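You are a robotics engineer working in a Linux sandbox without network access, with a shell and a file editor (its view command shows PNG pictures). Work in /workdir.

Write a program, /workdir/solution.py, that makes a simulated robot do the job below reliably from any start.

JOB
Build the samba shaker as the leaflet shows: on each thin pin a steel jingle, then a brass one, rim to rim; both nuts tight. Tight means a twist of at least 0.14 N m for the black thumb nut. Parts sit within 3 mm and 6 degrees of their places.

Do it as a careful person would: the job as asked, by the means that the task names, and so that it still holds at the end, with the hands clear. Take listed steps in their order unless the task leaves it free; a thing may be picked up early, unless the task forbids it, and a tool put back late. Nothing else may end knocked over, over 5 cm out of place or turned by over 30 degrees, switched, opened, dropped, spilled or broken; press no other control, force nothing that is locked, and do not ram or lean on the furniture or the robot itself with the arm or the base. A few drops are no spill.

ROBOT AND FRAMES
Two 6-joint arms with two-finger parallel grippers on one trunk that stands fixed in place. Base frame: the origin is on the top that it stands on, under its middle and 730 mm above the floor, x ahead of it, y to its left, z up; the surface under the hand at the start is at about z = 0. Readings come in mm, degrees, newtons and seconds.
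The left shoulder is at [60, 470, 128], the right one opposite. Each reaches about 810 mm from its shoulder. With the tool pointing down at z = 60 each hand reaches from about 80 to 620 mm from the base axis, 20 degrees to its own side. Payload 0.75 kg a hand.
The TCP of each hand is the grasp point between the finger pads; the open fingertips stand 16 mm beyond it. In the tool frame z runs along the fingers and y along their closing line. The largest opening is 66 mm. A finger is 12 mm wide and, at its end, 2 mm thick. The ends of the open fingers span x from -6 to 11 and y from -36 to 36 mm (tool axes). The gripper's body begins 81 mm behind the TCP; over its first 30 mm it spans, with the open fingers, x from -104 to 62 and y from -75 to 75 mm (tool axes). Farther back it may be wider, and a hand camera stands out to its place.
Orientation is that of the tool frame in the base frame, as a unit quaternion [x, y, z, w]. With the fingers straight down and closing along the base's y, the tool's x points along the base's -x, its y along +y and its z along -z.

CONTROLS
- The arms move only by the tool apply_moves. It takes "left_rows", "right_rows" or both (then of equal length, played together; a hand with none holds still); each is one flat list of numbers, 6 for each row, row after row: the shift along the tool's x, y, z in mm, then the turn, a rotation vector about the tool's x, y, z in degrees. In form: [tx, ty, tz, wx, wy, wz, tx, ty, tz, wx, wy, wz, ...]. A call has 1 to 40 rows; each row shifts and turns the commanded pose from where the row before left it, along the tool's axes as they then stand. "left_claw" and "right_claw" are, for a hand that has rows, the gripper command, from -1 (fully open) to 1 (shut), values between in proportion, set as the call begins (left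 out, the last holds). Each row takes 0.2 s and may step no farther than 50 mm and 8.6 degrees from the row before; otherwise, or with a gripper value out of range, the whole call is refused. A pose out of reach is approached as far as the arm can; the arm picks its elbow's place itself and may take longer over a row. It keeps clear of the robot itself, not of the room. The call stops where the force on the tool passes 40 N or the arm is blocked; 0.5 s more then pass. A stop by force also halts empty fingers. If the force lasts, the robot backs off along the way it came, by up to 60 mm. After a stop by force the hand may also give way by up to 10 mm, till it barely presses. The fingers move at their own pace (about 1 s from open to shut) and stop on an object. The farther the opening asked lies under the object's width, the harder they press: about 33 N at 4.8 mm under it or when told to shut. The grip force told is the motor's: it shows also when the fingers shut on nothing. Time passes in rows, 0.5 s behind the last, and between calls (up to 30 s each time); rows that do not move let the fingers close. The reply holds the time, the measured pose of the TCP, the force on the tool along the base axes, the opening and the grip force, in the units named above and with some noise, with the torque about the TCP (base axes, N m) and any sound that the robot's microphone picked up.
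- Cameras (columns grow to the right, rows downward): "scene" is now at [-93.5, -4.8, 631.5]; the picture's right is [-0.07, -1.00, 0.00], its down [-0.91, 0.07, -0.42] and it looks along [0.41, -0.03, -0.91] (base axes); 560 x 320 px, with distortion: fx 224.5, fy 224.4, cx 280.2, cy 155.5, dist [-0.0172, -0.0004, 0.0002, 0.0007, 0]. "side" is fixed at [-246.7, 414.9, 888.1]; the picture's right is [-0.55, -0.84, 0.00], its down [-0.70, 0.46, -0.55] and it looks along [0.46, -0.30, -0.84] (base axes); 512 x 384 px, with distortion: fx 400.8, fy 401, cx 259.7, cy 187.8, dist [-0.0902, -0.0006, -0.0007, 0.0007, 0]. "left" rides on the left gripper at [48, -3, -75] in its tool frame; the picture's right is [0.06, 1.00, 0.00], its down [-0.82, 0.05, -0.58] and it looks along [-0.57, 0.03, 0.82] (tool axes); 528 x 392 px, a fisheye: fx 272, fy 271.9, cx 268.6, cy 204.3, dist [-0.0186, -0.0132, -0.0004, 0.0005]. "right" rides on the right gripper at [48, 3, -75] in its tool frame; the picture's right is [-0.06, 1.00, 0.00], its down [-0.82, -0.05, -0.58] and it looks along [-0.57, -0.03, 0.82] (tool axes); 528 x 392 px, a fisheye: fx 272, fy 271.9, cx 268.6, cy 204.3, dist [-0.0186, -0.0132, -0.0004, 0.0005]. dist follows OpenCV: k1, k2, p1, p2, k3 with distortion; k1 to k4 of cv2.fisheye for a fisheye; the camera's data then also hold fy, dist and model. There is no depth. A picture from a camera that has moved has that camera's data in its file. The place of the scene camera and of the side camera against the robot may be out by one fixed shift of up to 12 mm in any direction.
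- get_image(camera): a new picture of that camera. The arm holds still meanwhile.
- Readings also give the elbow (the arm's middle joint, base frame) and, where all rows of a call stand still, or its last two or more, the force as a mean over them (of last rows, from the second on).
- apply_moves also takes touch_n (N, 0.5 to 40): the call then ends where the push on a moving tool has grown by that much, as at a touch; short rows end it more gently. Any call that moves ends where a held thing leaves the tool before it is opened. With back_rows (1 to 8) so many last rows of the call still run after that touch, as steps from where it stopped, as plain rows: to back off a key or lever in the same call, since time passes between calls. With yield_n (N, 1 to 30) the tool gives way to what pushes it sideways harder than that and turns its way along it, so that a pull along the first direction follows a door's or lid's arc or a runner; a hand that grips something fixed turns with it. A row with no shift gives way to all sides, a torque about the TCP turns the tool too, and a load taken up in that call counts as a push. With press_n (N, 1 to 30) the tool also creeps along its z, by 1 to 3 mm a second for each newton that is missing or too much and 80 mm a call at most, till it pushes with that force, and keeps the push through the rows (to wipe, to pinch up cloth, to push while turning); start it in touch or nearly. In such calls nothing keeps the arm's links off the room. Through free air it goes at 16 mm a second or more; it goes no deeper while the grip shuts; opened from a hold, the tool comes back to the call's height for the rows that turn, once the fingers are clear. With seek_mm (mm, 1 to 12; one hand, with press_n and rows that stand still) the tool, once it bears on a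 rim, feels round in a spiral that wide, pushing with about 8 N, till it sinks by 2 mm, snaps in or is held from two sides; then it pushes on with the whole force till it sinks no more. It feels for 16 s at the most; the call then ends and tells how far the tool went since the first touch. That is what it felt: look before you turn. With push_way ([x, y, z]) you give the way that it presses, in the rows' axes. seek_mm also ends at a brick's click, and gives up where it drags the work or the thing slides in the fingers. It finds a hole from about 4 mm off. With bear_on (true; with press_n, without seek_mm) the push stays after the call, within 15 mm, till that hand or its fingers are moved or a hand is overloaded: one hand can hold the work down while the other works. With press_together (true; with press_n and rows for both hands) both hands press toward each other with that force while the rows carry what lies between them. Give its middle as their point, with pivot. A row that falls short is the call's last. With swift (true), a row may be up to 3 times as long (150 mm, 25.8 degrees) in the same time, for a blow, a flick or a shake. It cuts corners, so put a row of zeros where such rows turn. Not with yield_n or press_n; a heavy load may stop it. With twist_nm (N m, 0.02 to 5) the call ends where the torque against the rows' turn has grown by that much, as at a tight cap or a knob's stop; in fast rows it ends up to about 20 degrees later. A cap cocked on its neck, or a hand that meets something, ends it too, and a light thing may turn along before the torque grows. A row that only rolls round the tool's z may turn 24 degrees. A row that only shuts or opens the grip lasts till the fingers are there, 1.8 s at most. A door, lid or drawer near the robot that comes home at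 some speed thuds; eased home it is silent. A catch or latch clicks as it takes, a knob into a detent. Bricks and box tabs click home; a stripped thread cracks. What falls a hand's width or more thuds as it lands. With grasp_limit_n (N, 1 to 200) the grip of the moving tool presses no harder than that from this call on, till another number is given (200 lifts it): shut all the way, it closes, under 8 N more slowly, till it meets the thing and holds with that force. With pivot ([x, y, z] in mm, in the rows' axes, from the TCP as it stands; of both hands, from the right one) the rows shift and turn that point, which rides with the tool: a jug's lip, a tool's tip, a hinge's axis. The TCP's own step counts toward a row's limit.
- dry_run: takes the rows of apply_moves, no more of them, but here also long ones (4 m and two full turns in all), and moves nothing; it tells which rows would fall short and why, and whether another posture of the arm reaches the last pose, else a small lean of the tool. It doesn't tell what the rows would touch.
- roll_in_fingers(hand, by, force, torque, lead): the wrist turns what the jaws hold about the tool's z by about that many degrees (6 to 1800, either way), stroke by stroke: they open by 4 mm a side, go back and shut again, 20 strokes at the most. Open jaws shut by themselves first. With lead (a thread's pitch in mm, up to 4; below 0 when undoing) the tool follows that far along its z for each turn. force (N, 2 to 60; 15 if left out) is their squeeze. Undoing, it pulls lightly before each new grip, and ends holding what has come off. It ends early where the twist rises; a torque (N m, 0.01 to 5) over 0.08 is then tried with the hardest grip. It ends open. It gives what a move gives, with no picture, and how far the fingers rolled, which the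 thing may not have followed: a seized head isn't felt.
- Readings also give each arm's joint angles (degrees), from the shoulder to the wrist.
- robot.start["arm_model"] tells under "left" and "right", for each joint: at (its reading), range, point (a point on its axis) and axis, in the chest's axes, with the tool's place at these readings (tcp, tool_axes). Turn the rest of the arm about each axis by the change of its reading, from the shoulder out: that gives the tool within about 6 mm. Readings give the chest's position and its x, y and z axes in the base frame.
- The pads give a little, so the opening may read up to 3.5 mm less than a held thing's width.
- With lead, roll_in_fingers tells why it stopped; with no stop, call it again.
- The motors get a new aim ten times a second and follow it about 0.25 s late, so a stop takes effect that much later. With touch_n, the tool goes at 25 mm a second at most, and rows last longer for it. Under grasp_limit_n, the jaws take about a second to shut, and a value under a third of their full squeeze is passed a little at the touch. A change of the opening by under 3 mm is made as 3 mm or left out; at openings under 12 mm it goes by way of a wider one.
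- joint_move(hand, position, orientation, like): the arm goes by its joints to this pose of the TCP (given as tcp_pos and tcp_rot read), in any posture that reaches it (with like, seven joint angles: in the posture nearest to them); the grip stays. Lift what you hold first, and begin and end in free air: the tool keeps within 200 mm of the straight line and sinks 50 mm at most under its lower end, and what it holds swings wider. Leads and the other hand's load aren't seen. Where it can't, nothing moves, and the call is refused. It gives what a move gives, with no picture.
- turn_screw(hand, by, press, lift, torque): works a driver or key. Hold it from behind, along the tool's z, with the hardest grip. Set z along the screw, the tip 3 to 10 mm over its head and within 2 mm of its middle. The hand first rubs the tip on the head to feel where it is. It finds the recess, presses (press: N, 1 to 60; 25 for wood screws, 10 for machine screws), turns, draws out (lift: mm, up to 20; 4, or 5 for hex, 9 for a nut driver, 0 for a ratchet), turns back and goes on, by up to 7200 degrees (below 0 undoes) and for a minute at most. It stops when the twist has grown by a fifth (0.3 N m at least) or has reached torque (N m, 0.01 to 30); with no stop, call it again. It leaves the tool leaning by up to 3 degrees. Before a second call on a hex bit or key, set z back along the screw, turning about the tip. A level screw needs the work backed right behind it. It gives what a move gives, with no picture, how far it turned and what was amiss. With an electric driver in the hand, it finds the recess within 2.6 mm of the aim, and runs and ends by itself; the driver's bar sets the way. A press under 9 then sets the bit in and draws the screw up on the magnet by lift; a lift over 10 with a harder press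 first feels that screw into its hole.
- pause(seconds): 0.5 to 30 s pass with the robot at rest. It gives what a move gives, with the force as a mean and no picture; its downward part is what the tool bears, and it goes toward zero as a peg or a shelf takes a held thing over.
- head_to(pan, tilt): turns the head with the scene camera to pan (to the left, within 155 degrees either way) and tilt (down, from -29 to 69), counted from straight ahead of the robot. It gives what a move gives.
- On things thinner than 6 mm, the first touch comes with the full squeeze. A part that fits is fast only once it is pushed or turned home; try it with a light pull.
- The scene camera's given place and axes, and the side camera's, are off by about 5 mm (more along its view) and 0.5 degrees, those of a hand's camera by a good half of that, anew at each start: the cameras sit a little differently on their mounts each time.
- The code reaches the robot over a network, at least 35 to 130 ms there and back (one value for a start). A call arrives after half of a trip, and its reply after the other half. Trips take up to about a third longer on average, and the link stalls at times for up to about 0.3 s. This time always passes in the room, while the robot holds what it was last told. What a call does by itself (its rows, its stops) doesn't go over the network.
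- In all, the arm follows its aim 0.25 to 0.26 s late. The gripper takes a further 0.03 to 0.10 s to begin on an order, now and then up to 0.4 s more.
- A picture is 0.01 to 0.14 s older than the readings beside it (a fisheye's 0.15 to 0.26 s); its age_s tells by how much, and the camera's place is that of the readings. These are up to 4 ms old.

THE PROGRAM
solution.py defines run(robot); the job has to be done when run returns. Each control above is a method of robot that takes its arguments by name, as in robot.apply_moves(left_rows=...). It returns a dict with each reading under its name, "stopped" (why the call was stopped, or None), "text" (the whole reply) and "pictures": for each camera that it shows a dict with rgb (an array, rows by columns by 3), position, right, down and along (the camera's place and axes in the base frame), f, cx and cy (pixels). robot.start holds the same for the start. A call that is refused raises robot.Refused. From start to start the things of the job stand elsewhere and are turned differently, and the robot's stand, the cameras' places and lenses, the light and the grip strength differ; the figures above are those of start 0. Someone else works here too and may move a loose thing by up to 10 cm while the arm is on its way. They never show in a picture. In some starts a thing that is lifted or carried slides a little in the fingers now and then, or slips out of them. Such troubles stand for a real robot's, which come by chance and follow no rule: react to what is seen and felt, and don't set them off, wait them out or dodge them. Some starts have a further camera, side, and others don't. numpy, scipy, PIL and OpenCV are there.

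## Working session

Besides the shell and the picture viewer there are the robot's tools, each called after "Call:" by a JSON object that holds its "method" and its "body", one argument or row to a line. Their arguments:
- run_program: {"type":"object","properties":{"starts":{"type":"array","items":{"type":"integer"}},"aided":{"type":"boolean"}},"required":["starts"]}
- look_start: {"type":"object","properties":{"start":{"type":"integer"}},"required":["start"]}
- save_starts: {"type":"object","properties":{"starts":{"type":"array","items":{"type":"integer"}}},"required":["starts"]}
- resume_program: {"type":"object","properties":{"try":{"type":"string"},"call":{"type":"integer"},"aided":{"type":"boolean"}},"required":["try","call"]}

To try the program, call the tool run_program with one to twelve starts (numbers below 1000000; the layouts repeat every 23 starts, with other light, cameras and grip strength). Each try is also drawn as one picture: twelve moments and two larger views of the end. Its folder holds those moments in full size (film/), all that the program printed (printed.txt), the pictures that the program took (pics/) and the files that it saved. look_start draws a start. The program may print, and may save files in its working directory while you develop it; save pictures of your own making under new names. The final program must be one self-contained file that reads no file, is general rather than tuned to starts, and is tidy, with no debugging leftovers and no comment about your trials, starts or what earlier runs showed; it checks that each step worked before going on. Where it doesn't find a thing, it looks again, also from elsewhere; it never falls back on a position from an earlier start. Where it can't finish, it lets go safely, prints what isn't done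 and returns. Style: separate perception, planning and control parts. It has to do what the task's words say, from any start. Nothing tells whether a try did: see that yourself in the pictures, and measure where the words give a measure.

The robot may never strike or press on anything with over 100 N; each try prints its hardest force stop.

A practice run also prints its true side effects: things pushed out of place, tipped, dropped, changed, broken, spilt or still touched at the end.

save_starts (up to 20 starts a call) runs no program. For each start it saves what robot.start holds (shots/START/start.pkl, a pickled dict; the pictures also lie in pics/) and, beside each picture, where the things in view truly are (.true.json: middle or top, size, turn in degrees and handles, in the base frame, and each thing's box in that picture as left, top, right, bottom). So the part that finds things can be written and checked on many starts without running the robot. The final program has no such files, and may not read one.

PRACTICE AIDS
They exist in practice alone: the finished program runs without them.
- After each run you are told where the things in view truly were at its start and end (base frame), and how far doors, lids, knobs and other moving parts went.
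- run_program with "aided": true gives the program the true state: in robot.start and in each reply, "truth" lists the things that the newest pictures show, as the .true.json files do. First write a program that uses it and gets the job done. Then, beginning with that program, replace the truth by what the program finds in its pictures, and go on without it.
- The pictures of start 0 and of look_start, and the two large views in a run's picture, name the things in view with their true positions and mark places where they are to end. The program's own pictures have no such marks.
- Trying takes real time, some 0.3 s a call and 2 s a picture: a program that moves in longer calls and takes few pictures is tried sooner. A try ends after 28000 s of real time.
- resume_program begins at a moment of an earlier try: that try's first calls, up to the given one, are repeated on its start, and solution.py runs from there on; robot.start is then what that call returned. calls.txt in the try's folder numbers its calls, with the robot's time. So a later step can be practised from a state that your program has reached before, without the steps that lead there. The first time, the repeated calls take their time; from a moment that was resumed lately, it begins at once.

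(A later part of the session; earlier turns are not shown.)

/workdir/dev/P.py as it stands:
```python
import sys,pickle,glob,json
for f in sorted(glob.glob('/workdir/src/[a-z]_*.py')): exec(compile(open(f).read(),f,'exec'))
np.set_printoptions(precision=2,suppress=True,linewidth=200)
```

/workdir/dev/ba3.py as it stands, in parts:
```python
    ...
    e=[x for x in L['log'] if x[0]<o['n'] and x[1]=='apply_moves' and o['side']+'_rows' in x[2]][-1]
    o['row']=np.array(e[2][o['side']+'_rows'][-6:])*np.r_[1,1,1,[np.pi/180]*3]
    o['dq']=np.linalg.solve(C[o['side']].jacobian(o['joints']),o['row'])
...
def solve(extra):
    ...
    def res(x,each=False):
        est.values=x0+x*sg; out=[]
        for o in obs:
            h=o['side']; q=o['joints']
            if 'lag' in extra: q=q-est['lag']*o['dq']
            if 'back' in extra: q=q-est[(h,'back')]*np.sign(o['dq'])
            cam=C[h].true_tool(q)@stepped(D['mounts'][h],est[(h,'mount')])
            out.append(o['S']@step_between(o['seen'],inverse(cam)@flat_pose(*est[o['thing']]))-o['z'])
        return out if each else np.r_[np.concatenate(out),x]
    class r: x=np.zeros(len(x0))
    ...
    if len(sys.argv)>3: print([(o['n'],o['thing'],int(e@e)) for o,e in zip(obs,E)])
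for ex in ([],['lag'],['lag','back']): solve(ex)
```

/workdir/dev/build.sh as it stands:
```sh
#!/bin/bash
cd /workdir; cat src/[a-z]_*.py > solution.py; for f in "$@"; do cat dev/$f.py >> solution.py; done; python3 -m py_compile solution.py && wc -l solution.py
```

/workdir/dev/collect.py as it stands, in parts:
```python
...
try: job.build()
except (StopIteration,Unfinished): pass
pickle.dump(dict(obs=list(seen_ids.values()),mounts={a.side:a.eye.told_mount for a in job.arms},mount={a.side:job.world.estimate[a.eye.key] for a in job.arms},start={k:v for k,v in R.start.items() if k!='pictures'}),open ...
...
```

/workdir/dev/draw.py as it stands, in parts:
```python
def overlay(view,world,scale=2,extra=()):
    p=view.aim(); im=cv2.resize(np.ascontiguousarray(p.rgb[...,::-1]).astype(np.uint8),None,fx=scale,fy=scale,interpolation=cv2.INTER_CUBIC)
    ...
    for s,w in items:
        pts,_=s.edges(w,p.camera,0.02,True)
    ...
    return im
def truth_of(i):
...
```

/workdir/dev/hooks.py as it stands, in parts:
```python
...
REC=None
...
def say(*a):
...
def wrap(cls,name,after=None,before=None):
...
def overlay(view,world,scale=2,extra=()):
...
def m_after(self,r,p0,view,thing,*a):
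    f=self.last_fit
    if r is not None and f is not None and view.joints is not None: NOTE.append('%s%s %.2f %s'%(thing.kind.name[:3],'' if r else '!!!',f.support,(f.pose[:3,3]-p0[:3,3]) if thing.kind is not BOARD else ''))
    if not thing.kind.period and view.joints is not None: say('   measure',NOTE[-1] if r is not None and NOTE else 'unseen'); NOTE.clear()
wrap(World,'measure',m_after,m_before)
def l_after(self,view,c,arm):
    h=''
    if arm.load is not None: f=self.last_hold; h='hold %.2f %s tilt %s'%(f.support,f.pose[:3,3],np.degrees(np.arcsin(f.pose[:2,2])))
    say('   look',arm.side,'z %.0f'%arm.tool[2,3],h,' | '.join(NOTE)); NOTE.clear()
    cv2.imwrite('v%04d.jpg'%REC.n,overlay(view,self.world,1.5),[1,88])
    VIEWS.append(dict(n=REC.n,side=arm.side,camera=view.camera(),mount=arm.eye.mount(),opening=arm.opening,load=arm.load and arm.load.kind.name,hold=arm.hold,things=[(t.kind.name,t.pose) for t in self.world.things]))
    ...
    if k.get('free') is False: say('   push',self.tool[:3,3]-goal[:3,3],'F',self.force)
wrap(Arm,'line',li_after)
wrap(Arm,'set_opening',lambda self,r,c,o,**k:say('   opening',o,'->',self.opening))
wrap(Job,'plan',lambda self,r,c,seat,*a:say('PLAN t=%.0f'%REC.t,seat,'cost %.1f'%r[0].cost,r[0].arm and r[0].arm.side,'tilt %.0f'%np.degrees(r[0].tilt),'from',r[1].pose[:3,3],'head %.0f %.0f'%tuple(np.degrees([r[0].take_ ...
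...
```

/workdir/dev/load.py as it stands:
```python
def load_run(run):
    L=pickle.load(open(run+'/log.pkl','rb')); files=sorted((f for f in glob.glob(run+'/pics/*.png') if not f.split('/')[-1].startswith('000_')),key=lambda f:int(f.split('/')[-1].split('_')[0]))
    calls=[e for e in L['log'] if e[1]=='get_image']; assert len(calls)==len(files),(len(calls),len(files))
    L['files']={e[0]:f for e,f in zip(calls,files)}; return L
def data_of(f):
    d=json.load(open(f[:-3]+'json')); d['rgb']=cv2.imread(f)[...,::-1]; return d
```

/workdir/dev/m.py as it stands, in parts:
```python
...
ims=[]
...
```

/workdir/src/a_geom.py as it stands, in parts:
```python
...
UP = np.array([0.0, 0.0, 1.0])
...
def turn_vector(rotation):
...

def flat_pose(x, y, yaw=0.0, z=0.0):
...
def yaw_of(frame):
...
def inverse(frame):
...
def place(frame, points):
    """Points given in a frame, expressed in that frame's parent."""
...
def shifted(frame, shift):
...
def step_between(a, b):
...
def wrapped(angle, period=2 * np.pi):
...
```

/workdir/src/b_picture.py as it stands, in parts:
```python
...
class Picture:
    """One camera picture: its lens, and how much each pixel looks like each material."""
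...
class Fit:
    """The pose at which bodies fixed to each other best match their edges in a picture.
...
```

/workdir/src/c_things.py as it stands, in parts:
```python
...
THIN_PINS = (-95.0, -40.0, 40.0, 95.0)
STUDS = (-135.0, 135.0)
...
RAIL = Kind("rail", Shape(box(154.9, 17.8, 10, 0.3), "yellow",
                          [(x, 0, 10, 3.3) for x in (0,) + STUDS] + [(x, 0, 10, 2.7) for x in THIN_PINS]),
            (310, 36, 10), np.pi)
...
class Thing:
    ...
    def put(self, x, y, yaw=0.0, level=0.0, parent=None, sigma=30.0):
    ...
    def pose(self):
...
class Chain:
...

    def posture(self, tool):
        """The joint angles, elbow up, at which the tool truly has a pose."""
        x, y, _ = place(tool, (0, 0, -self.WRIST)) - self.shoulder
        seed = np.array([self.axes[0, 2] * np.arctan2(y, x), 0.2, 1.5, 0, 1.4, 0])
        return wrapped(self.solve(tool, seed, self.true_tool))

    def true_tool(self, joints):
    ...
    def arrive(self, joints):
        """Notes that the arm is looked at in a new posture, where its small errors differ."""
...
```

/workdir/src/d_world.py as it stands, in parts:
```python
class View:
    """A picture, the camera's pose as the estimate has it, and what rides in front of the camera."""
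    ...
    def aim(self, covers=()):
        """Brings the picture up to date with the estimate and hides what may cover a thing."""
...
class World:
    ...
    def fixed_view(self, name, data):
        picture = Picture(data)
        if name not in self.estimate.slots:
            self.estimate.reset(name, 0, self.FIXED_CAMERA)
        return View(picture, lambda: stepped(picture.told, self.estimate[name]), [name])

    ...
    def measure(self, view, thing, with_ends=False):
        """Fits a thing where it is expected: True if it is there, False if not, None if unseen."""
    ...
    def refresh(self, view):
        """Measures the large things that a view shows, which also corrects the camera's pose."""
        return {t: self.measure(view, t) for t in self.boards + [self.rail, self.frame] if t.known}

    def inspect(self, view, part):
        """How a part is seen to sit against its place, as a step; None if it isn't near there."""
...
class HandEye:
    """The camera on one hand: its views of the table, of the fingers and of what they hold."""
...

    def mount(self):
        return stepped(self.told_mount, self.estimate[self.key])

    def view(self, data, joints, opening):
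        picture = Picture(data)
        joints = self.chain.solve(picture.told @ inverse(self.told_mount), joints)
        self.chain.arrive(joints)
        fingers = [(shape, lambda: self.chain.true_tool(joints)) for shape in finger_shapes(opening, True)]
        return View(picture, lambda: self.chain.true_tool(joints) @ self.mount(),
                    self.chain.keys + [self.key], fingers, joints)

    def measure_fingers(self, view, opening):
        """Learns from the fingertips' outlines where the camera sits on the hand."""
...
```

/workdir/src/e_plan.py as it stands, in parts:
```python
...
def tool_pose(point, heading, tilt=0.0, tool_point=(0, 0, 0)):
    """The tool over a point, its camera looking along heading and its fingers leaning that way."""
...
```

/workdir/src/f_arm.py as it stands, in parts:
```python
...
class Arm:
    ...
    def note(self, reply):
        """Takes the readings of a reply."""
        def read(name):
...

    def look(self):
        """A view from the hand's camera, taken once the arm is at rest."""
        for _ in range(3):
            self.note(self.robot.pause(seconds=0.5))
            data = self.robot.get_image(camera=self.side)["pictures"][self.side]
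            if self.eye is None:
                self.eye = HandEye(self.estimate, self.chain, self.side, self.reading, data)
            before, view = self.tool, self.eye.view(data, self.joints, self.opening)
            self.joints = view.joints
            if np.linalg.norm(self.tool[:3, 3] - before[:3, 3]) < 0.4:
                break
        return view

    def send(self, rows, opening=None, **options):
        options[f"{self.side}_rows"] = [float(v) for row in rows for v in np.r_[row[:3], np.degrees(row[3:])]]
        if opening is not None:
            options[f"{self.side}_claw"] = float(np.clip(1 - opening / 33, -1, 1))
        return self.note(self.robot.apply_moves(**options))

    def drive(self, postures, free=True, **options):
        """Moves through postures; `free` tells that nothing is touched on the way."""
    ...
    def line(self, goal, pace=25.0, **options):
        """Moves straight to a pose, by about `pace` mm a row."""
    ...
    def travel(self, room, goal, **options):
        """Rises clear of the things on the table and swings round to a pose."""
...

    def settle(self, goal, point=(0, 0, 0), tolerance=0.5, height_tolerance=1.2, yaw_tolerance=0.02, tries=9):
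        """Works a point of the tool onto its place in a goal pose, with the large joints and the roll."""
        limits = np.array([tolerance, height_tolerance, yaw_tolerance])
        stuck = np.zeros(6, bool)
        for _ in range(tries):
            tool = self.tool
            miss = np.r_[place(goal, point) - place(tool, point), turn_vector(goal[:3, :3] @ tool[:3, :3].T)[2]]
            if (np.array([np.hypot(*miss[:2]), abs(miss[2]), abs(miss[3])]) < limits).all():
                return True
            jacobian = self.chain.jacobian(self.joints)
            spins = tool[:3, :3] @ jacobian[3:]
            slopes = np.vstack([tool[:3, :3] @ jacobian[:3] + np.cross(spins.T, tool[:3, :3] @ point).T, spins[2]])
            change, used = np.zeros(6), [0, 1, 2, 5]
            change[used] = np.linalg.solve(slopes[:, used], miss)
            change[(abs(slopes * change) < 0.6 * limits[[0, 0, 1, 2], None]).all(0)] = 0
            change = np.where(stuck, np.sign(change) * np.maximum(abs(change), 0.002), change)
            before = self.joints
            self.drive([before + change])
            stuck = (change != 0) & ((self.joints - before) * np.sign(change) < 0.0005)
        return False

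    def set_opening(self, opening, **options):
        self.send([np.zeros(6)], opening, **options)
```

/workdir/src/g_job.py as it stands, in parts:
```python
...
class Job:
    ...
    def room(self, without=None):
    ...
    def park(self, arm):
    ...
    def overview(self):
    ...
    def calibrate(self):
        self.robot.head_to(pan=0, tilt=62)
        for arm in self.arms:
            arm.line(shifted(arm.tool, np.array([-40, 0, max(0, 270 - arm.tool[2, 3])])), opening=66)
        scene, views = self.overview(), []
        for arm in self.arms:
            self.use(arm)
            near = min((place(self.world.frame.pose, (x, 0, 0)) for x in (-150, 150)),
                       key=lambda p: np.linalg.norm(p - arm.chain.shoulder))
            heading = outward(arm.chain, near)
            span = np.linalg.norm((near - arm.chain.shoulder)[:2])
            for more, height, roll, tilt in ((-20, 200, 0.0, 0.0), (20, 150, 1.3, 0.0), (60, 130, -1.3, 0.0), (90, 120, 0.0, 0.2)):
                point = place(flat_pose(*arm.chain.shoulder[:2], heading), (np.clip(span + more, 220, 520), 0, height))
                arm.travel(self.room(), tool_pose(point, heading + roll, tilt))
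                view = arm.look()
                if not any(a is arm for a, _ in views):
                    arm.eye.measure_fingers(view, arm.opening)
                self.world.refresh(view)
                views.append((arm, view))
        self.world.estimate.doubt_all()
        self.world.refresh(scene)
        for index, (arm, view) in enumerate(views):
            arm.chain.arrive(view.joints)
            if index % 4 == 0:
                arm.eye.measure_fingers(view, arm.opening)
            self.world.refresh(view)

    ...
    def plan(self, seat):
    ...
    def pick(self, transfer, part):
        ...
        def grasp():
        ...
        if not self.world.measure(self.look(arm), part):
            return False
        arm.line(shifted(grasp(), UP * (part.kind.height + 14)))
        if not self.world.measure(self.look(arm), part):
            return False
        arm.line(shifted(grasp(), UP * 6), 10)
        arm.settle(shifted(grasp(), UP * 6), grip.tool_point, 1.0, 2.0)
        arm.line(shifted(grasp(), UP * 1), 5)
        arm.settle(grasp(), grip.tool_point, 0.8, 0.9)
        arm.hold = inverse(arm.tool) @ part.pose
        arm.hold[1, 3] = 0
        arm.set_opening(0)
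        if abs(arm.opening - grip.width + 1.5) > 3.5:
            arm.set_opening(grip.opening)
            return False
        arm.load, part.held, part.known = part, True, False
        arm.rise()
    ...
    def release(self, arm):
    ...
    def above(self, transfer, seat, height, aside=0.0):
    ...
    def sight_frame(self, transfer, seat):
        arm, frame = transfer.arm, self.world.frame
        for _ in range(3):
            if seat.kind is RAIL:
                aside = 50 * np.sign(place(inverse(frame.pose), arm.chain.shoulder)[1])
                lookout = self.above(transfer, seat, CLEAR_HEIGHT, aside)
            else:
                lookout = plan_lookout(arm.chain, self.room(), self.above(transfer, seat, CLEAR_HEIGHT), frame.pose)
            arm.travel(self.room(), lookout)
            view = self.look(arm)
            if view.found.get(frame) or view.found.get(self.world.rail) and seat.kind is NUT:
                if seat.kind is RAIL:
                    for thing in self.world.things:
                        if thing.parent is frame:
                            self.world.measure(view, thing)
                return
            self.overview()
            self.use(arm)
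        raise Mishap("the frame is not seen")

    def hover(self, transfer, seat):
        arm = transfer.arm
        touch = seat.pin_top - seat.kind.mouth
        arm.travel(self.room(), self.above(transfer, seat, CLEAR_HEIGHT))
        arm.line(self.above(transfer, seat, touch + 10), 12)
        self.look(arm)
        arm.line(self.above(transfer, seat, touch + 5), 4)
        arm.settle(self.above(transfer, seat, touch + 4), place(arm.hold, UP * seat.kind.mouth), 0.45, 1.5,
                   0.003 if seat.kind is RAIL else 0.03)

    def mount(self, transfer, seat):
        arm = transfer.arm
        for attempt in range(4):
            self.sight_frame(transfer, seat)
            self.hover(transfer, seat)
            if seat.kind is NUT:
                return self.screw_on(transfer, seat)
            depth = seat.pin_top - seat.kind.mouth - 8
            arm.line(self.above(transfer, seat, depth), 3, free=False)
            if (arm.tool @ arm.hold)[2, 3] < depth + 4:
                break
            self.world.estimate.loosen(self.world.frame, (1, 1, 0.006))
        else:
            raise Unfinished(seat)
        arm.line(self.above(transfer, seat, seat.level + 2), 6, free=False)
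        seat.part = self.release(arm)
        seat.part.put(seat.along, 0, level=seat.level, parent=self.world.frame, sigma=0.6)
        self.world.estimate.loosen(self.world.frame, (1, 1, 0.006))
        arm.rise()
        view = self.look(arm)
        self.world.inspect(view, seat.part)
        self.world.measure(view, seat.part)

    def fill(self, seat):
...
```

```bash
cd /workdir && sed -i 's/except (StopIteration,Unfinished): pass/except (StopIteration,Unfinished,Mishap): pass/; s/s.start=pickle.load(open(f.shots\/{i}\/start.pkl.,.rb.))/s.start=L["start"]/' dev/collect.py && python3 dev/collect.py runs/009_start0 && python3 - <<'EOF'
s=open('dev/ba3.py').read()
s=s.replace("            if 'lag' in extra: q=q-est","            if 'read' in extra: q=o['qr']\n            if 'lag' in extra: q=q-est")
s=s.replace("    o['row']=","    r=L['log'][o['n']-2][3]; h=o['side']; o['qr']=C[h].solve(pose(r[h+'_tcp_pos'],Rotation.from_quat(r[h+'_tcp_rot']).as_matrix()),o['joints'])\n    o['row']=")
s=s.replace("for ex in ([],['lag'],['lag','back'])","for ex in ([],['read'],['read','lag','back'])")
open('dev/ba3.py','w').write(s)
EOF
python3 dev/ba3.py runs/009_start0 95 | cut -c1-300
```

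```text
175 667
[] cost 550 median chi 5.3
    ('left', 'offsets') [ 0.8  -0.03  0.38 -2.33  0.98  3.12]
    ('left', 'sag') [ 0.03 -0.2   0.08 -0.11]
    ('left', 'stand') [-1.32 -1.56 -0.12  0.35 -0.37  0.  ]
    ('right', 'offsets') [-0.07 -1.06  1.23  0.37  1.02  2.36]
    ('right', 'sag') [ 0.17 -0.75  0.   -0.41]
    ('right', 'stand') [ 1.35  1.55  1.25 -0.32  0.16  0.  ]
    ('left', 'mount') [-1.64  0.59  4.37 -0.08 -0.21  0.11]
    ('right', 'mount') [-1.97 -1.9  -1.32 -0.16  0.15  0.02]
['read'] cost 543 median chi 5.6
    ('left', 'offsets') [ 0.77  0.11  0.3  -2.28  1.04  3.04]
    ('left', 'sag') [-0.03 -0.25  0.09 -0.01]
    ('left', 'stand') [-1.31 -1.21  0.03  0.34 -0.28  0.  ]
    ('right', 'offsets') [-0.1  -0.97  1.08  0.42  1.14  2.13]
    ('right', 'sag') [ 0.13 -0.71  0.02 -0.24]
    ('right', 'stand') [ 1.34  1.21  0.55 -0.3   0.18  0.  ]
    ('left', 'mount') [-1.56  0.72  4.44 -0.14 -0.12  0.13]
    ('right', 'mount') [-2.19 -1.78 -1.29 -0.28  0.02  0.11]
['read', 'lag', 'back'] cost 506 median chi 5.3
    ('left', 'offsets') [ 0.77  0.15  0.19 -2.29  1.11  3.04]
    ('left', 'sag') [-0.01 -0.21  0.05 -0.08]
    ('left', 'stand') [-1.33 -1.15 -0.45  0.29 -0.33  0.  ]
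    ('right', 'offsets') [-0.11 -1.15  1.2   0.38  1.14  2.2 ]
    ('right', 'sag') [ 0.22 -0.96 -0.02 -0.32]
    ('right', 'stand') [ 1.36  1.14  0.42 -0.38  0.25  0.  ]
    ('left', 'mount') [-1.56  0.69  4.47 -0.14 -0.12  0.12]
    ('left', 'back') [ 0.01 -0.02  0.   -0.02  0.05 -0.02]
    ('right', 'mount') [-2.09 -1.84 -1.3  -0.29  0.1   0.08]
    ('right', 'back') [ 0.01  0.01  0.03 -0.01  0.13 -0.  ]
    lag [0.01]
```

```bash
cd /workdir && cat > dev/ed.py <<'EOF'
def sub(f,a,b,n=1):
    f=f if '/' in f else [g for g in __import__('glob').glob('/workdir/src/'+f+'_*.py')][0]
    s=open(f).read(); assert s.count(a)>=1,(f,a); assert n==0 or s.count(a)==1,(f,a,s.count(a)); open(f,'w').write(s.replace(a,b))
def between(f,a,b,new):
    f=f if '/' in f else [g for g in __import__('glob').glob('/workdir/src/'+f+'_*.py')][0]
    s=open(f).read(); i=s.index(a); j=s.index(b,i) if b else len(s); open(f,'w').write(s[:i]+new+s[j:])
EOF
python3 - <<'EOF'
exec(open('dev/ed.py').read())
between('f','    def look(self):','    def send(','''    def look(self):
        """A view from the hand's camera, taken once the arm has come to rest."""
        self.note(self.robot.pause(seconds=0.5))
        data = self.robot.get_image(camera=self.side)["pictures"][self.side]
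        if self.eye is None:
            self.eye = HandEye(self.estimate, self.chain, self.side, self.reading, data)
        view = self.eye.view(data, self.joints, self.opening)
        if self.load is None and self.opening > 30:
            self.eye.measure_fingers(view, self.opening)
        return view

''')
sub('d','''        picture = Picture(data)
        joints = self.chain.solve(picture.told @ inverse(self.told_mount), joints)
        self.chain.arrive(joints)''','''        self.chain.arrive(joints)''')
sub('d',"return View(picture, lambda: self.chain.true_tool(joints) @ self.mount(),","return View(Picture(data), lambda: self.chain.true_tool(joints) @ self.mount(),")
between('f','    def settle(self','    def set_opening','''    def creep(self, goal, point, pace=3.0, **options):
        """Brings a point of the tool to its place in a goal pose close by, sparing the sticky elbow."""
        start, postures = place(self.tool, point), [self.joints]
        way = place(goal, point) - start
        count = int(np.linalg.norm(way) / pace) + 1
        for share in np.arange(1, count + 1) / count:
            postures.append(self.chain.aim_point(postures[-1], point, start + share * way, goal))
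        self.drive(postures[1:], **options)

    def settle(self, goal, point, tolerance=0.6, height_tolerance=2.0, yaw_tolerance=0.03, tries=8):
        """Works a point of the tool onto its place in a goal pose; what is near enough is left alone."""
        for _ in range(tries):
            tool = self.tool
            miss, yaw = place(goal, point) - place(tool, point), turn_vector(goal[:3, :3] @ tool[:3, :3].T)[2]
            level, square = abs(miss[2]) < height_tolerance, abs(yaw) < yaw_tolerance
            if np.hypot(*miss[:2]) < tolerance and level and square:
                return True
            change = self.chain.aim_point(self.joints, point, place(goal, point) - UP * miss[2] * level, goal) - self.joints
            change *= (np.hypot(*miss[:2]) > tolerance / 2, not level, 0, 0, 1, not square)
            self.drive([self.joints + change])
        return False

''')
sub('c','''    def posture(self, tool):''','''    def aim_point(self, joints, point, target, heading):
        """Joint angles, with elbow and forearm kept, that put a tool's point at a target and turn it like a pose."""
        joints, used = joints.copy(), [0, 1, 4, 5]
        for _ in range(2):
            tool, jacobian = self.true_tool(joints), self.jacobian(joints)
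            spins = tool[:3, :3] @ jacobian[3:]
            slopes = np.vstack([tool[:3, :3] @ jacobian[:3] + np.cross(spins.T, tool[:3, :3] @ point).T, spins[2]])
            miss = np.r_[target - place(tool, point), turn_vector(heading[:3, :3] @ tool[:3, :3].T)[2]]
            joints[used] += np.linalg.solve(slopes[:, used], miss)
        return joints

    def posture(self, tool):''')
sub('d',"return {t: self.measure(view, t) for t in self.boards + [self.rail, self.frame] if t.known}",
"""marks = [t for t in self.boards + [self.rail, self.frame] if t.known and t.parent is None]
        marks += [t for t in self.things if t.parent is self.frame]
        return {thing: self.measure(view, thing) for thing in marks}""")
sub('g','''                if not any(a is arm for a, _ in views):
                    arm.eye.measure_fingers(view, arm.opening)
''','')
between('g','            if view.found.get(frame) or','            self.overview()','''            if view.found.get(frame) or sum(bool(f) for t, f in view.found.items() if t.parent is frame) >= 2:
                return
''')
between('g','        arm.line(self.above(transfer, seat, touch + 5), 4)','    def mount(','''        arm.settle(self.above(transfer, seat, touch + 6), place(arm.hold, UP * seat.kind.mouth),
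                   yaw_tolerance=0.003 if seat.kind is RAIL else 0.05)

''')
sub('g',"arm.line(self.above(transfer, seat, depth), 3, free=False)","arm.creep(self.above(transfer, seat, depth), place(arm.hold, UP * seat.kind.mouth), free=False)")
sub('g',"arm.settle(grasp(), grip.tool_point, 0.8, 0.9)","arm.settle(grasp(), grip.tool_point, 0.8, 1.1)")
sub('g','''        self.world.inspect(view, seat.part)
        self.world.measure(view, seat.part)
''','''        self.world.inspect(view, seat.part)
''')
sub('dev/hooks.py',"wrap(Arm,'line',li_after)","wrap(Arm,'line',li_after)\nwrap(Arm,'creep',lambda self,r,c,goal,point,*a,**k:say('   creep',place(self.tool,point)-place(goal,point),'rot',np.degrees(turn_vector(self.tool[:3,:3]@goal[:3,:3].T)),'F',self.force))")
sub('dev/hooks.py',"    if not thing.kind.period and view.joints","    if not thing.kind.period and thing.parent is not self.frame and view.joints")
EOF
echo /workdir/runs/009_start0/ck630.pkl > dev/resume.txt; dev/build.sh hooks
```

```text
1476 solution.py
```

Call:
{"method": "resume_program", "body": {
  "try": "009_start0",
  "call": 630
}}

```text
start 0: the program ran to its end; ended at 769 s after 75 calls; force stops 0; side effects: shaker rail is still touched; picture: runs/010_start0/film.png
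truly, at the start (base frame, mm): green shaker frame middle [161.0, 28.0, 32.0], turned -89.0 degrees; steel jingle middle [250.0, 341.0, 28.0], turned -82.0 degrees; steel jingle middle [328.0, 352.0, 28.0], turned -82.0 degrees; steel jingle middle [262.0, 264.0, 28.0], turned -82.0 degrees; steel jingle middle [339.0, 275.0, 28.0], turned -82.0 degrees; brass jingle middle [232.0, -213.0, 23.0], turned -89.0 degrees; brass jingle middle [310.0, -211.0, 23.0], turned -89.0 degrees; brass jingle middle [234.0, -291.0, 23.0], turned -89.0 degrees; brass jingle middle [312.0, -289.0, 23.0], turned -89.0 degrees; red spacer middle [97.0, 279.0, 15.0], turned -53.0 degrees; red spacer middle [340.0, 80.0, 15.0], turned 118.0 degrees; red spacer middle [294.0, -365.0, 15.0], turned 46.0 degrees; yellow top rail middle [286.0, 45.0, 5.0], turned -86.0 degrees; black thumb nut middle [163.0, -361.0, 10.0], turned -109.0 degrees; black thumb nut middle [70.0, 40.0, 10.0], turned -79.0 degrees; shaker leaflet middle [495.0, -55.0, 133.0], turned -92.0 degrees
truly, at the end (base frame, mm): green shaker frame middle [156.0, 29.0, 32.0], turned -88.0 degrees; steel jingle middle [158.0, -65.0, 16.0], turned -125.0 degrees; steel jingle middle [154.0, 68.0, 16.0], turned -149.0 degrees; steel jingle middle [156.0, -11.0, 16.0], turned -114.0 degrees; steel jingle middle [152.0, 123.0, 16.0], turned -135.0 degrees; brass jingle middle [154.0, 69.0, 23.0], turned -50.0 degrees; brass jingle middle [152.0, 124.0, 23.0], turned -39.0 degrees; brass jingle middle [159.0, -65.0, 23.0], turned 1.0 degrees; brass jingle middle [157.0, -12.0, 23.0], turned 13.0 degrees; red spacer middle [156.0, 29.0, 27.0], turned -57.0 degrees; red spacer middle [152.0, 163.0, 27.0], turned 96.0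 degrees; red spacer middle [160.0, -107.0, 27.0], turned 98.0 degrees; yellow top rail middle [156.0, 25.0, 68.0], turned -89.0 degrees; black thumb nut middle [163.0, -361.0, 10.0], turned -109.0 degrees; black thumb nut middle [70.0, 40.0, 10.0], turned -79.0 degrees; jingle peg board middle [270.0, -253.0, 16.0], turned -88.0 degrees
Traceback (most recent call last):
  File "solution.py", line 1411, in f
    r=f0(self,*a,**k)
  File "solution.py", line 1368, in fill
    self.mount(transfer, seat)
    ~~~~~~~~~~^^^^^^^^^^^^^^^^
  File "solution.py", line 1349, in mount
    raise Unfinished(seat)
sol.Unfinished: rail at +0 mm along the frame
[705] END robot t 769 real 81 cpu 6
```

```bash
cd /workdir && cut -c1-230 runs/010_start0/log.txt; ls runs/010_start0
```

```text
[630] PLAN t=0 rail at +0 mm along the frame cost 3.0 left tilt 0 from [281.   45.2   0. ] head 274 272 to [152.3  27.   42. ]
[633]    look left z 102  peg 0.92  | rai 0.92 [0.9 0.  0.8] | fra 0.80 [ 0.2  0.  -0.1] | bra 0.71 [-2.   1.5  1.3] | bra 0.60 [-0.1  1.3  0.2] | spa 0.89 [-1.4  1.6  0.1]
[636]    look left z 42  peg 0.97  | rai 0.93 [ 0.5 -0.   0.6] | fra 0.51 [-0.4  0.   0.7] | bra 0.84 [-0.1  0.1 -0.1] | spa 0.96 [-0.6  0.6  0.2]
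[637]    settle True 0 [ 0.1  1.  -1.1] rot [ 0.1 -0.1  0.2]
[639]    settle True 1 [-0.5  0.5 -0.8] rot [-0.1  0.1  0.1]
[640]    opening 0 -> 35.5
[643]    look left z 99 hold 0.88 [ 3.5  0.2 16.4] tilt [ 0.4 -0.1] peg 0.96  | fra 0.56 [0.7 0.1 0.3] | bra 0.69 [0.1 0.3 0.2] | bra 0.78 [-1.2 -0.2  0.6] | bra 0.65 [-1.1 -0.1  0.6] | spa 0.89 [-0.4  0.3 -0.1]
[646]    look left z 103 hold 0.81 [ 3.5  0.2 16.4] tilt [ 0.4 -0.2] peg 0.89  | bra 0.89 [1.  0.5 0.1] | bra 0.79 [-1.  -0.9 -0.1] | spa 0.79 [ 0.3  0.2 -0. ] | spa 0.90 [-0.  -0.  -0.1]
[650]    look left z 89 hold 0.89 [ 3.5  0.2 16.3] tilt [ 0.4 -0.2] peg 0.92 
[656]    settle True 6 [ 0.5 -0.  -1.9] rot [ 0.7 -0.   0.1]
[657]    creep [ 0.5 -1.8  8.9] rot [0.3 0.  0.3] F [-1.7  6.   7.9]
[661]    look left z 101 hold 0.81 [ 3.4  0.2 16.3] tilt [ 0.9 -0.2] peg 0.96  | bra 0.92 [ 1.   0.4 -0.3] | bra 0.60 [-0.8 -0.6  0.1] | spa 0.80 [ 0.2 -0.  -0.1] | spa 0.94 [ 0.6 -0.1 -0. ]
[665]    look left z 88 hold 0.88 [ 3.6  0.2 16.3] tilt [ 0.9 -0.3] peg 0.97 
[673]    settle False 8 [ 0.6 -0.3  2.1] rot [-0.4 -0.4  0.2]
[674]    creep [-0.1 -1.2  9.1] rot [-0.  -0.1 -0.1] F [-0.3  4.5 12. ]
[678]    look left z 100 hold 0.81 [ 3.4  0.2 16.3] tilt [ 1.1 -0.3] peg 0.96  | bra 0.84 [ 1.5 -0.  -0.7] | bra 0.64 [-1.3 -0.5  0. ] | spa 0.80 [-0.1  0.4  0. ] | spa 0.81 [ 1.1 -0.1  0.1]
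[682]    look left z 91 hold 0.89 [ 3.8  0.2 16.2] tilt [ 1.1 -0.3] peg 0.92 
[687]    settle True 5 [ 0.1 -0.1 -0.5] rot [0.3 0.4 0. ]
[688]    creep [ 1.8 -1.7  9.4] rot [ 0.2  0.4 -0.1] F [-1.6  5.8  8.3]
[692]    look left z 103 hold 0.79 [ 3.8  0.2 16.2] tilt [ 1.4 -0.4] peg 0.90  | bra 0.86 [-0.4  0.3 -0.2] | spa 0.76 [ 0.2 -0.1  0. ] | spa 0.88 [-0.2  0.1 -0.2]
[696]    look left z 88 hold 0.90 [ 3.8  0.2 16.2] tilt [ 1.3 -0.4] peg 0.97 
[704]    settle False 8 [ 0.6 -0.7 -0.4] rot [-0.1 -0.  -0.4]
[705]    creep [-0.6 -1.8  9.4] rot [-0.2 -0.  -0.1] F [-1.   3.4 10. ]
[705] END robot t 769 real 81 cpu 6
calls.txt
ck630.pkl
film
film.png
log.pkl
log.txt
pics
printed.txt
solution.py
v0633.jpg
v0636.jpg
v0643.jpg
v0646.jpg
v0650.jpg
v0661.jpg
v0665.jpg
v0678.jpg
v0682.jpg
v0692.jpg
v0696.jpg
```

```bash
cd /workdir; python3 dev/m.py m1 1 2 runs/010_start0/v0{643,692,696,636}.jpg
```

```text
(no output)
```

View /workdir/view/m1.png

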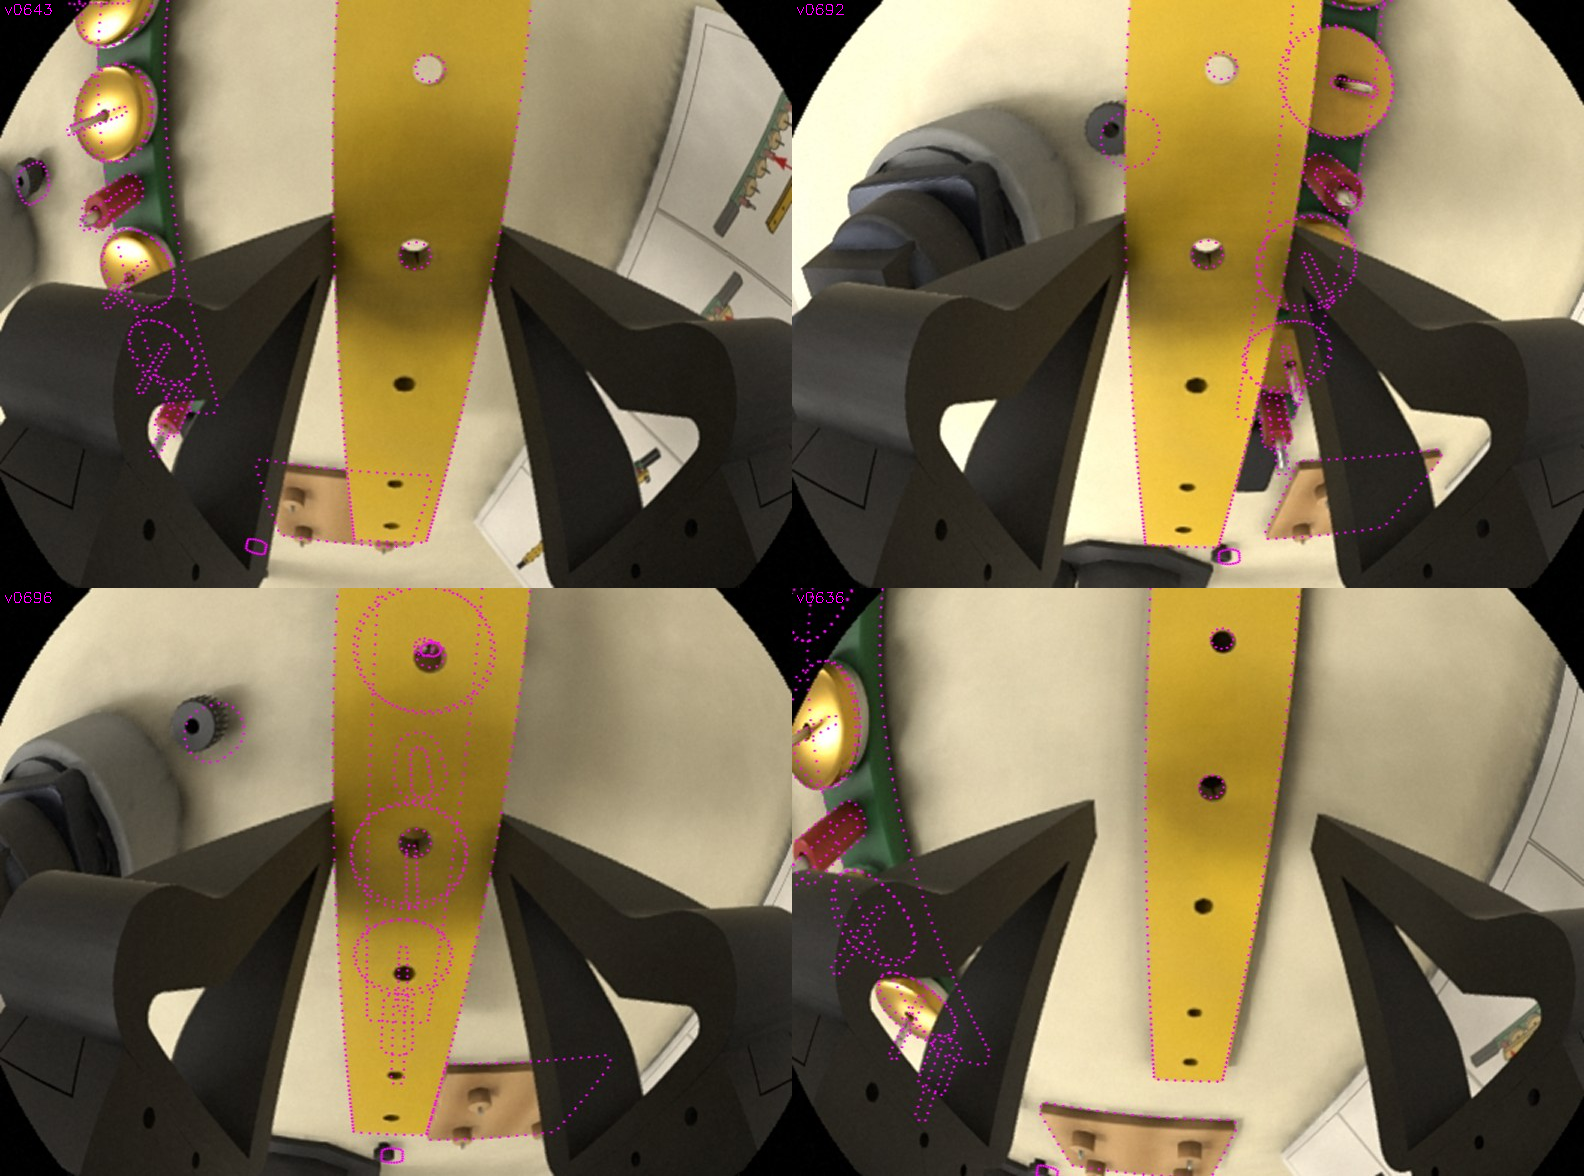

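```bash
cd /workdir && python3 - <<'EOF'
exec(open('dev/ed.py').read())
sub('c',"[(x, 0, 10, 3.3) for x in (0,) + STUDS] + [(x, 0, 10, 2.7) for x in THIN_PINS]","[(x, 0, 10, 3.7) for x in (0,) + STUDS] + [(x, 0, 10, 3.1) for x in THIN_PINS]")
EOF
cat > dev/x1.py <<'EOF'
def experiment(job):
    seat=job.seats[11]; tr,part=job.plan(seat); arm=tr.arm; other=job.arms[1]; W=job.world
    job.pick(tr,part); job.sight_frame(tr,seat); job.hover(tr,seat)
    F=W.frame.pose; yaw=yaw_of(F); pt=place(arm.hold,UP*0)
    def rel(T): s=step_between(W.frame.pose,T); s[3:]=np.degrees(s[3:]); s[5]=wrapped(s[5],180); return np.round(s,2).tolist()
    say('believed rail in frame',rel(arm.tool@arm.hold@flat_pose(0,0,np.pi*(abs(wrapped(yaw_of(arm.tool@arm.hold)-yaw))>2))))
    for p,h,t in (((-225,0,95),yaw-np.pi/2,0),((-215,-40,85),yaw-np.pi/4,0.3)):
        other.travel(job.room(),tool_pose(place(F,p),h,t)); v=job.look(other)
        g=arm.tool@arm.hold; pic=v.aim(); f=Fit(pic,[RAIL.shape],g,np.diag(np.r_[3,3,3,.02,.02,.02]**2),12)
        say('other sees rail',f.support,f.shown,rel(f.pose@flat_pose(0,0,np.pi*(abs(wrapped(yaw_of(f.pose)-yaw))>2))))
        cv2.imwrite('v%04d.jpg'%REC.n,overlay(v,W,1.5,[(RAIL.shape,f.pose)]))
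    job.active.append(other); job.park(other)
    arm.creep(job.above(tr,seat,62),pt,free=False)
    g=arm.tool@arm.hold; say('believed rail in frame',rel(g@flat_pose(0,0,np.pi*(abs(wrapped(yaw_of(g)-yaw))>2))))
    job.release(arm); part.put(0,0,level=63,parent=W.frame,sigma=3)
    arm.line(shifted(arm.tool,UP*35))
    for x in (135,0,-135):
        h=yaw-np.pi/2
        arm.travel(job.room(),tool_pose(place(F,(x,0,110))+48*np.array([np.cos(h),np.sin(h),0])*(x!=0),h)); job.look(arm); say('rail',W.estimate[part]*[1,1,57.3])
EOF
dev/build.sh hooks x1
```

```text
1495 solution.py
```

Call:
{"method": "resume_program", "body": {
  "try": "009_start0",
  "call": 630
}}

```text
start 0: the program ran to its end; ended at 762 s after 47 calls; force stops 0; side effects: none; picture: runs/011_start0/film.png
truly, at the start (base frame, mm): green shaker frame middle [161.0, 28.0, 32.0], turned -89.0 degrees; steel jingle middle [250.0, 341.0, 28.0], turned -82.0 degrees; steel jingle middle [328.0, 352.0, 28.0], turned -82.0 degrees; steel jingle middle [262.0, 264.0, 28.0], turned -82.0 degrees; steel jingle middle [339.0, 275.0, 28.0], turned -82.0 degrees; brass jingle middle [232.0, -213.0, 23.0], turned -89.0 degrees; brass jingle middle [310.0, -211.0, 23.0], turned -89.0 degrees; brass jingle middle [234.0, -291.0, 23.0], turned -89.0 degrees; brass jingle middle [312.0, -289.0, 23.0], turned -89.0 degrees; red spacer middle [97.0, 279.0, 15.0], turned -53.0 degrees; red spacer middle [340.0, 80.0, 15.0], turned 118.0 degrees; red spacer middle [294.0, -365.0, 15.0], turned 46.0 degrees; yellow top rail middle [286.0, 45.0, 5.0], turned -86.0 degrees; black thumb nut middle [163.0, -361.0, 10.0], turned -109.0 degrees; black thumb nut middle [70.0, 40.0, 10.0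], turned -79.0 degrees; shaker leaflet middle [495.0, -55.0, 133.0], turned -92.0 degrees
truly, at the end (base frame, mm): green shaker frame middle [156.0, 29.0, 32.0], turned -88.0 degrees; brass jingle middle [154.0, 69.0, 23.0], turned -50.0 degrees; brass jingle middle [152.0, 124.0, 23.0], turned -39.0 degrees; brass jingle middle [159.0, -65.0, 23.0], turned 1.0 degrees; brass jingle middle [157.0, -12.0, 23.0], turned 13.0 degrees; red spacer middle [156.0, 29.0, 27.0], turned -57.0 degrees; red spacer middle [152.0, 163.0, 27.0], turned 96.0 degrees; red spacer middle [160.0, -107.0, 27.0], turned 98.0 degrees; yellow top rail middle [157.0, 28.0, 58.0], turned -89.0 degrees; black thumb nut middle [163.0, -361.0, 10.0], turned -109.0 degrees; black thumb nut middle [70.0, 40.0, 10.0], turned -79.0 degrees; jingle peg board middle [270.0, -253.0, 16.0], turned -88.0 degrees; shaker leaflet middle [495.0, -55.0, 133.0], turned -92.0 degrees; jingle peg board middle [293.0, 310.0, 16.0], turned -82.0 degrees
[677] END robot t 762 real 62 cpu 6
```

```bash
cd /workdir; tail -n +9 runs/011_start0/log.txt | cut -c1-200; python3 dev/m.py m1 0.8 3 $(ls runs/011_start0/v*.jpg | tail -5)
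```

```text
[650]    look left z 90 hold 0.90 [ 4.   0.2 16.3] tilt [0.6 0.1] peg 0.94 
[656]    settle True 6 [-0.4  0.1 -0.1] rot [ 0.1  0.1 -0. ]
[656] believed rail in frame [0.16, 0.36, 68.9, 0.14, -0.09, -0.02]
[659]    look right z 94  peg 0.98  | fra!!! 0.72 [0.4 0.1 0.3] | bra!!! 0.39 [-0.5  1.6  1.2] | bra!!! 0.26 [0.5 0.2 0.2] | spa 0.61 [0.5 1.  0.4]
[659] other sees rail 0.4722222222222222 72 [-0.95, 1.39, 68.93, 0.21, -0.19, -0.62]
[663]    look right z 86  peg 0.99  | fra!!! 0.64 [ 0.1 -0.7 -0.7] | bra!!! 0.43 [-0.1 -0.2 -0.2] | bra!!! 0.29 [-4.1 -1.   0.7] | spa 0.91 [ 1.   0.4 -0.1]
[663] other sees rail 0.76 25 [-0.6, 2.15, 68.39, -0.06, -0.33, -0.21]
[666]    creep [0.5 1.6 1.6] rot [ 0.7  0.3 -0.1] F [-1.8  1.2 -0.5]
[666] believed rail in frame [1.58, -0.53, 63.57, 0.26, -0.75, -0.07]
[667]    opening 44 -> 43.5
[671]    look left z 115  peg 0.91  | rai 0.71 [-0.1  0.5 -1.4]
[671] rail [ 0.3  0.1 -0.8]
[674]    look left z 109  fra 0.92 [-0.5 -0.   0.7] | rai!!! 0.38 [-1.8  0.7 -0.3] | bra 0.81 [ 0.2  1.1 -0.5] | bra 0.55 [ 1.1 -1.3 -0.5] | bra!!! 0.44 [ 1.2  0.4 -0.1] | bra 0.72 [-0.6  0.2  0.1]
[674] rail [ 0.1  0.1 -0.9]
[677]    look left z 95  peg 0.94  | rai!!! 0.48 [-0.7 -1.  -0.1]
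[677] rail [ 0.1  0.1 -0.9]
[677] END robot t 762 real 62 cpu 6
```

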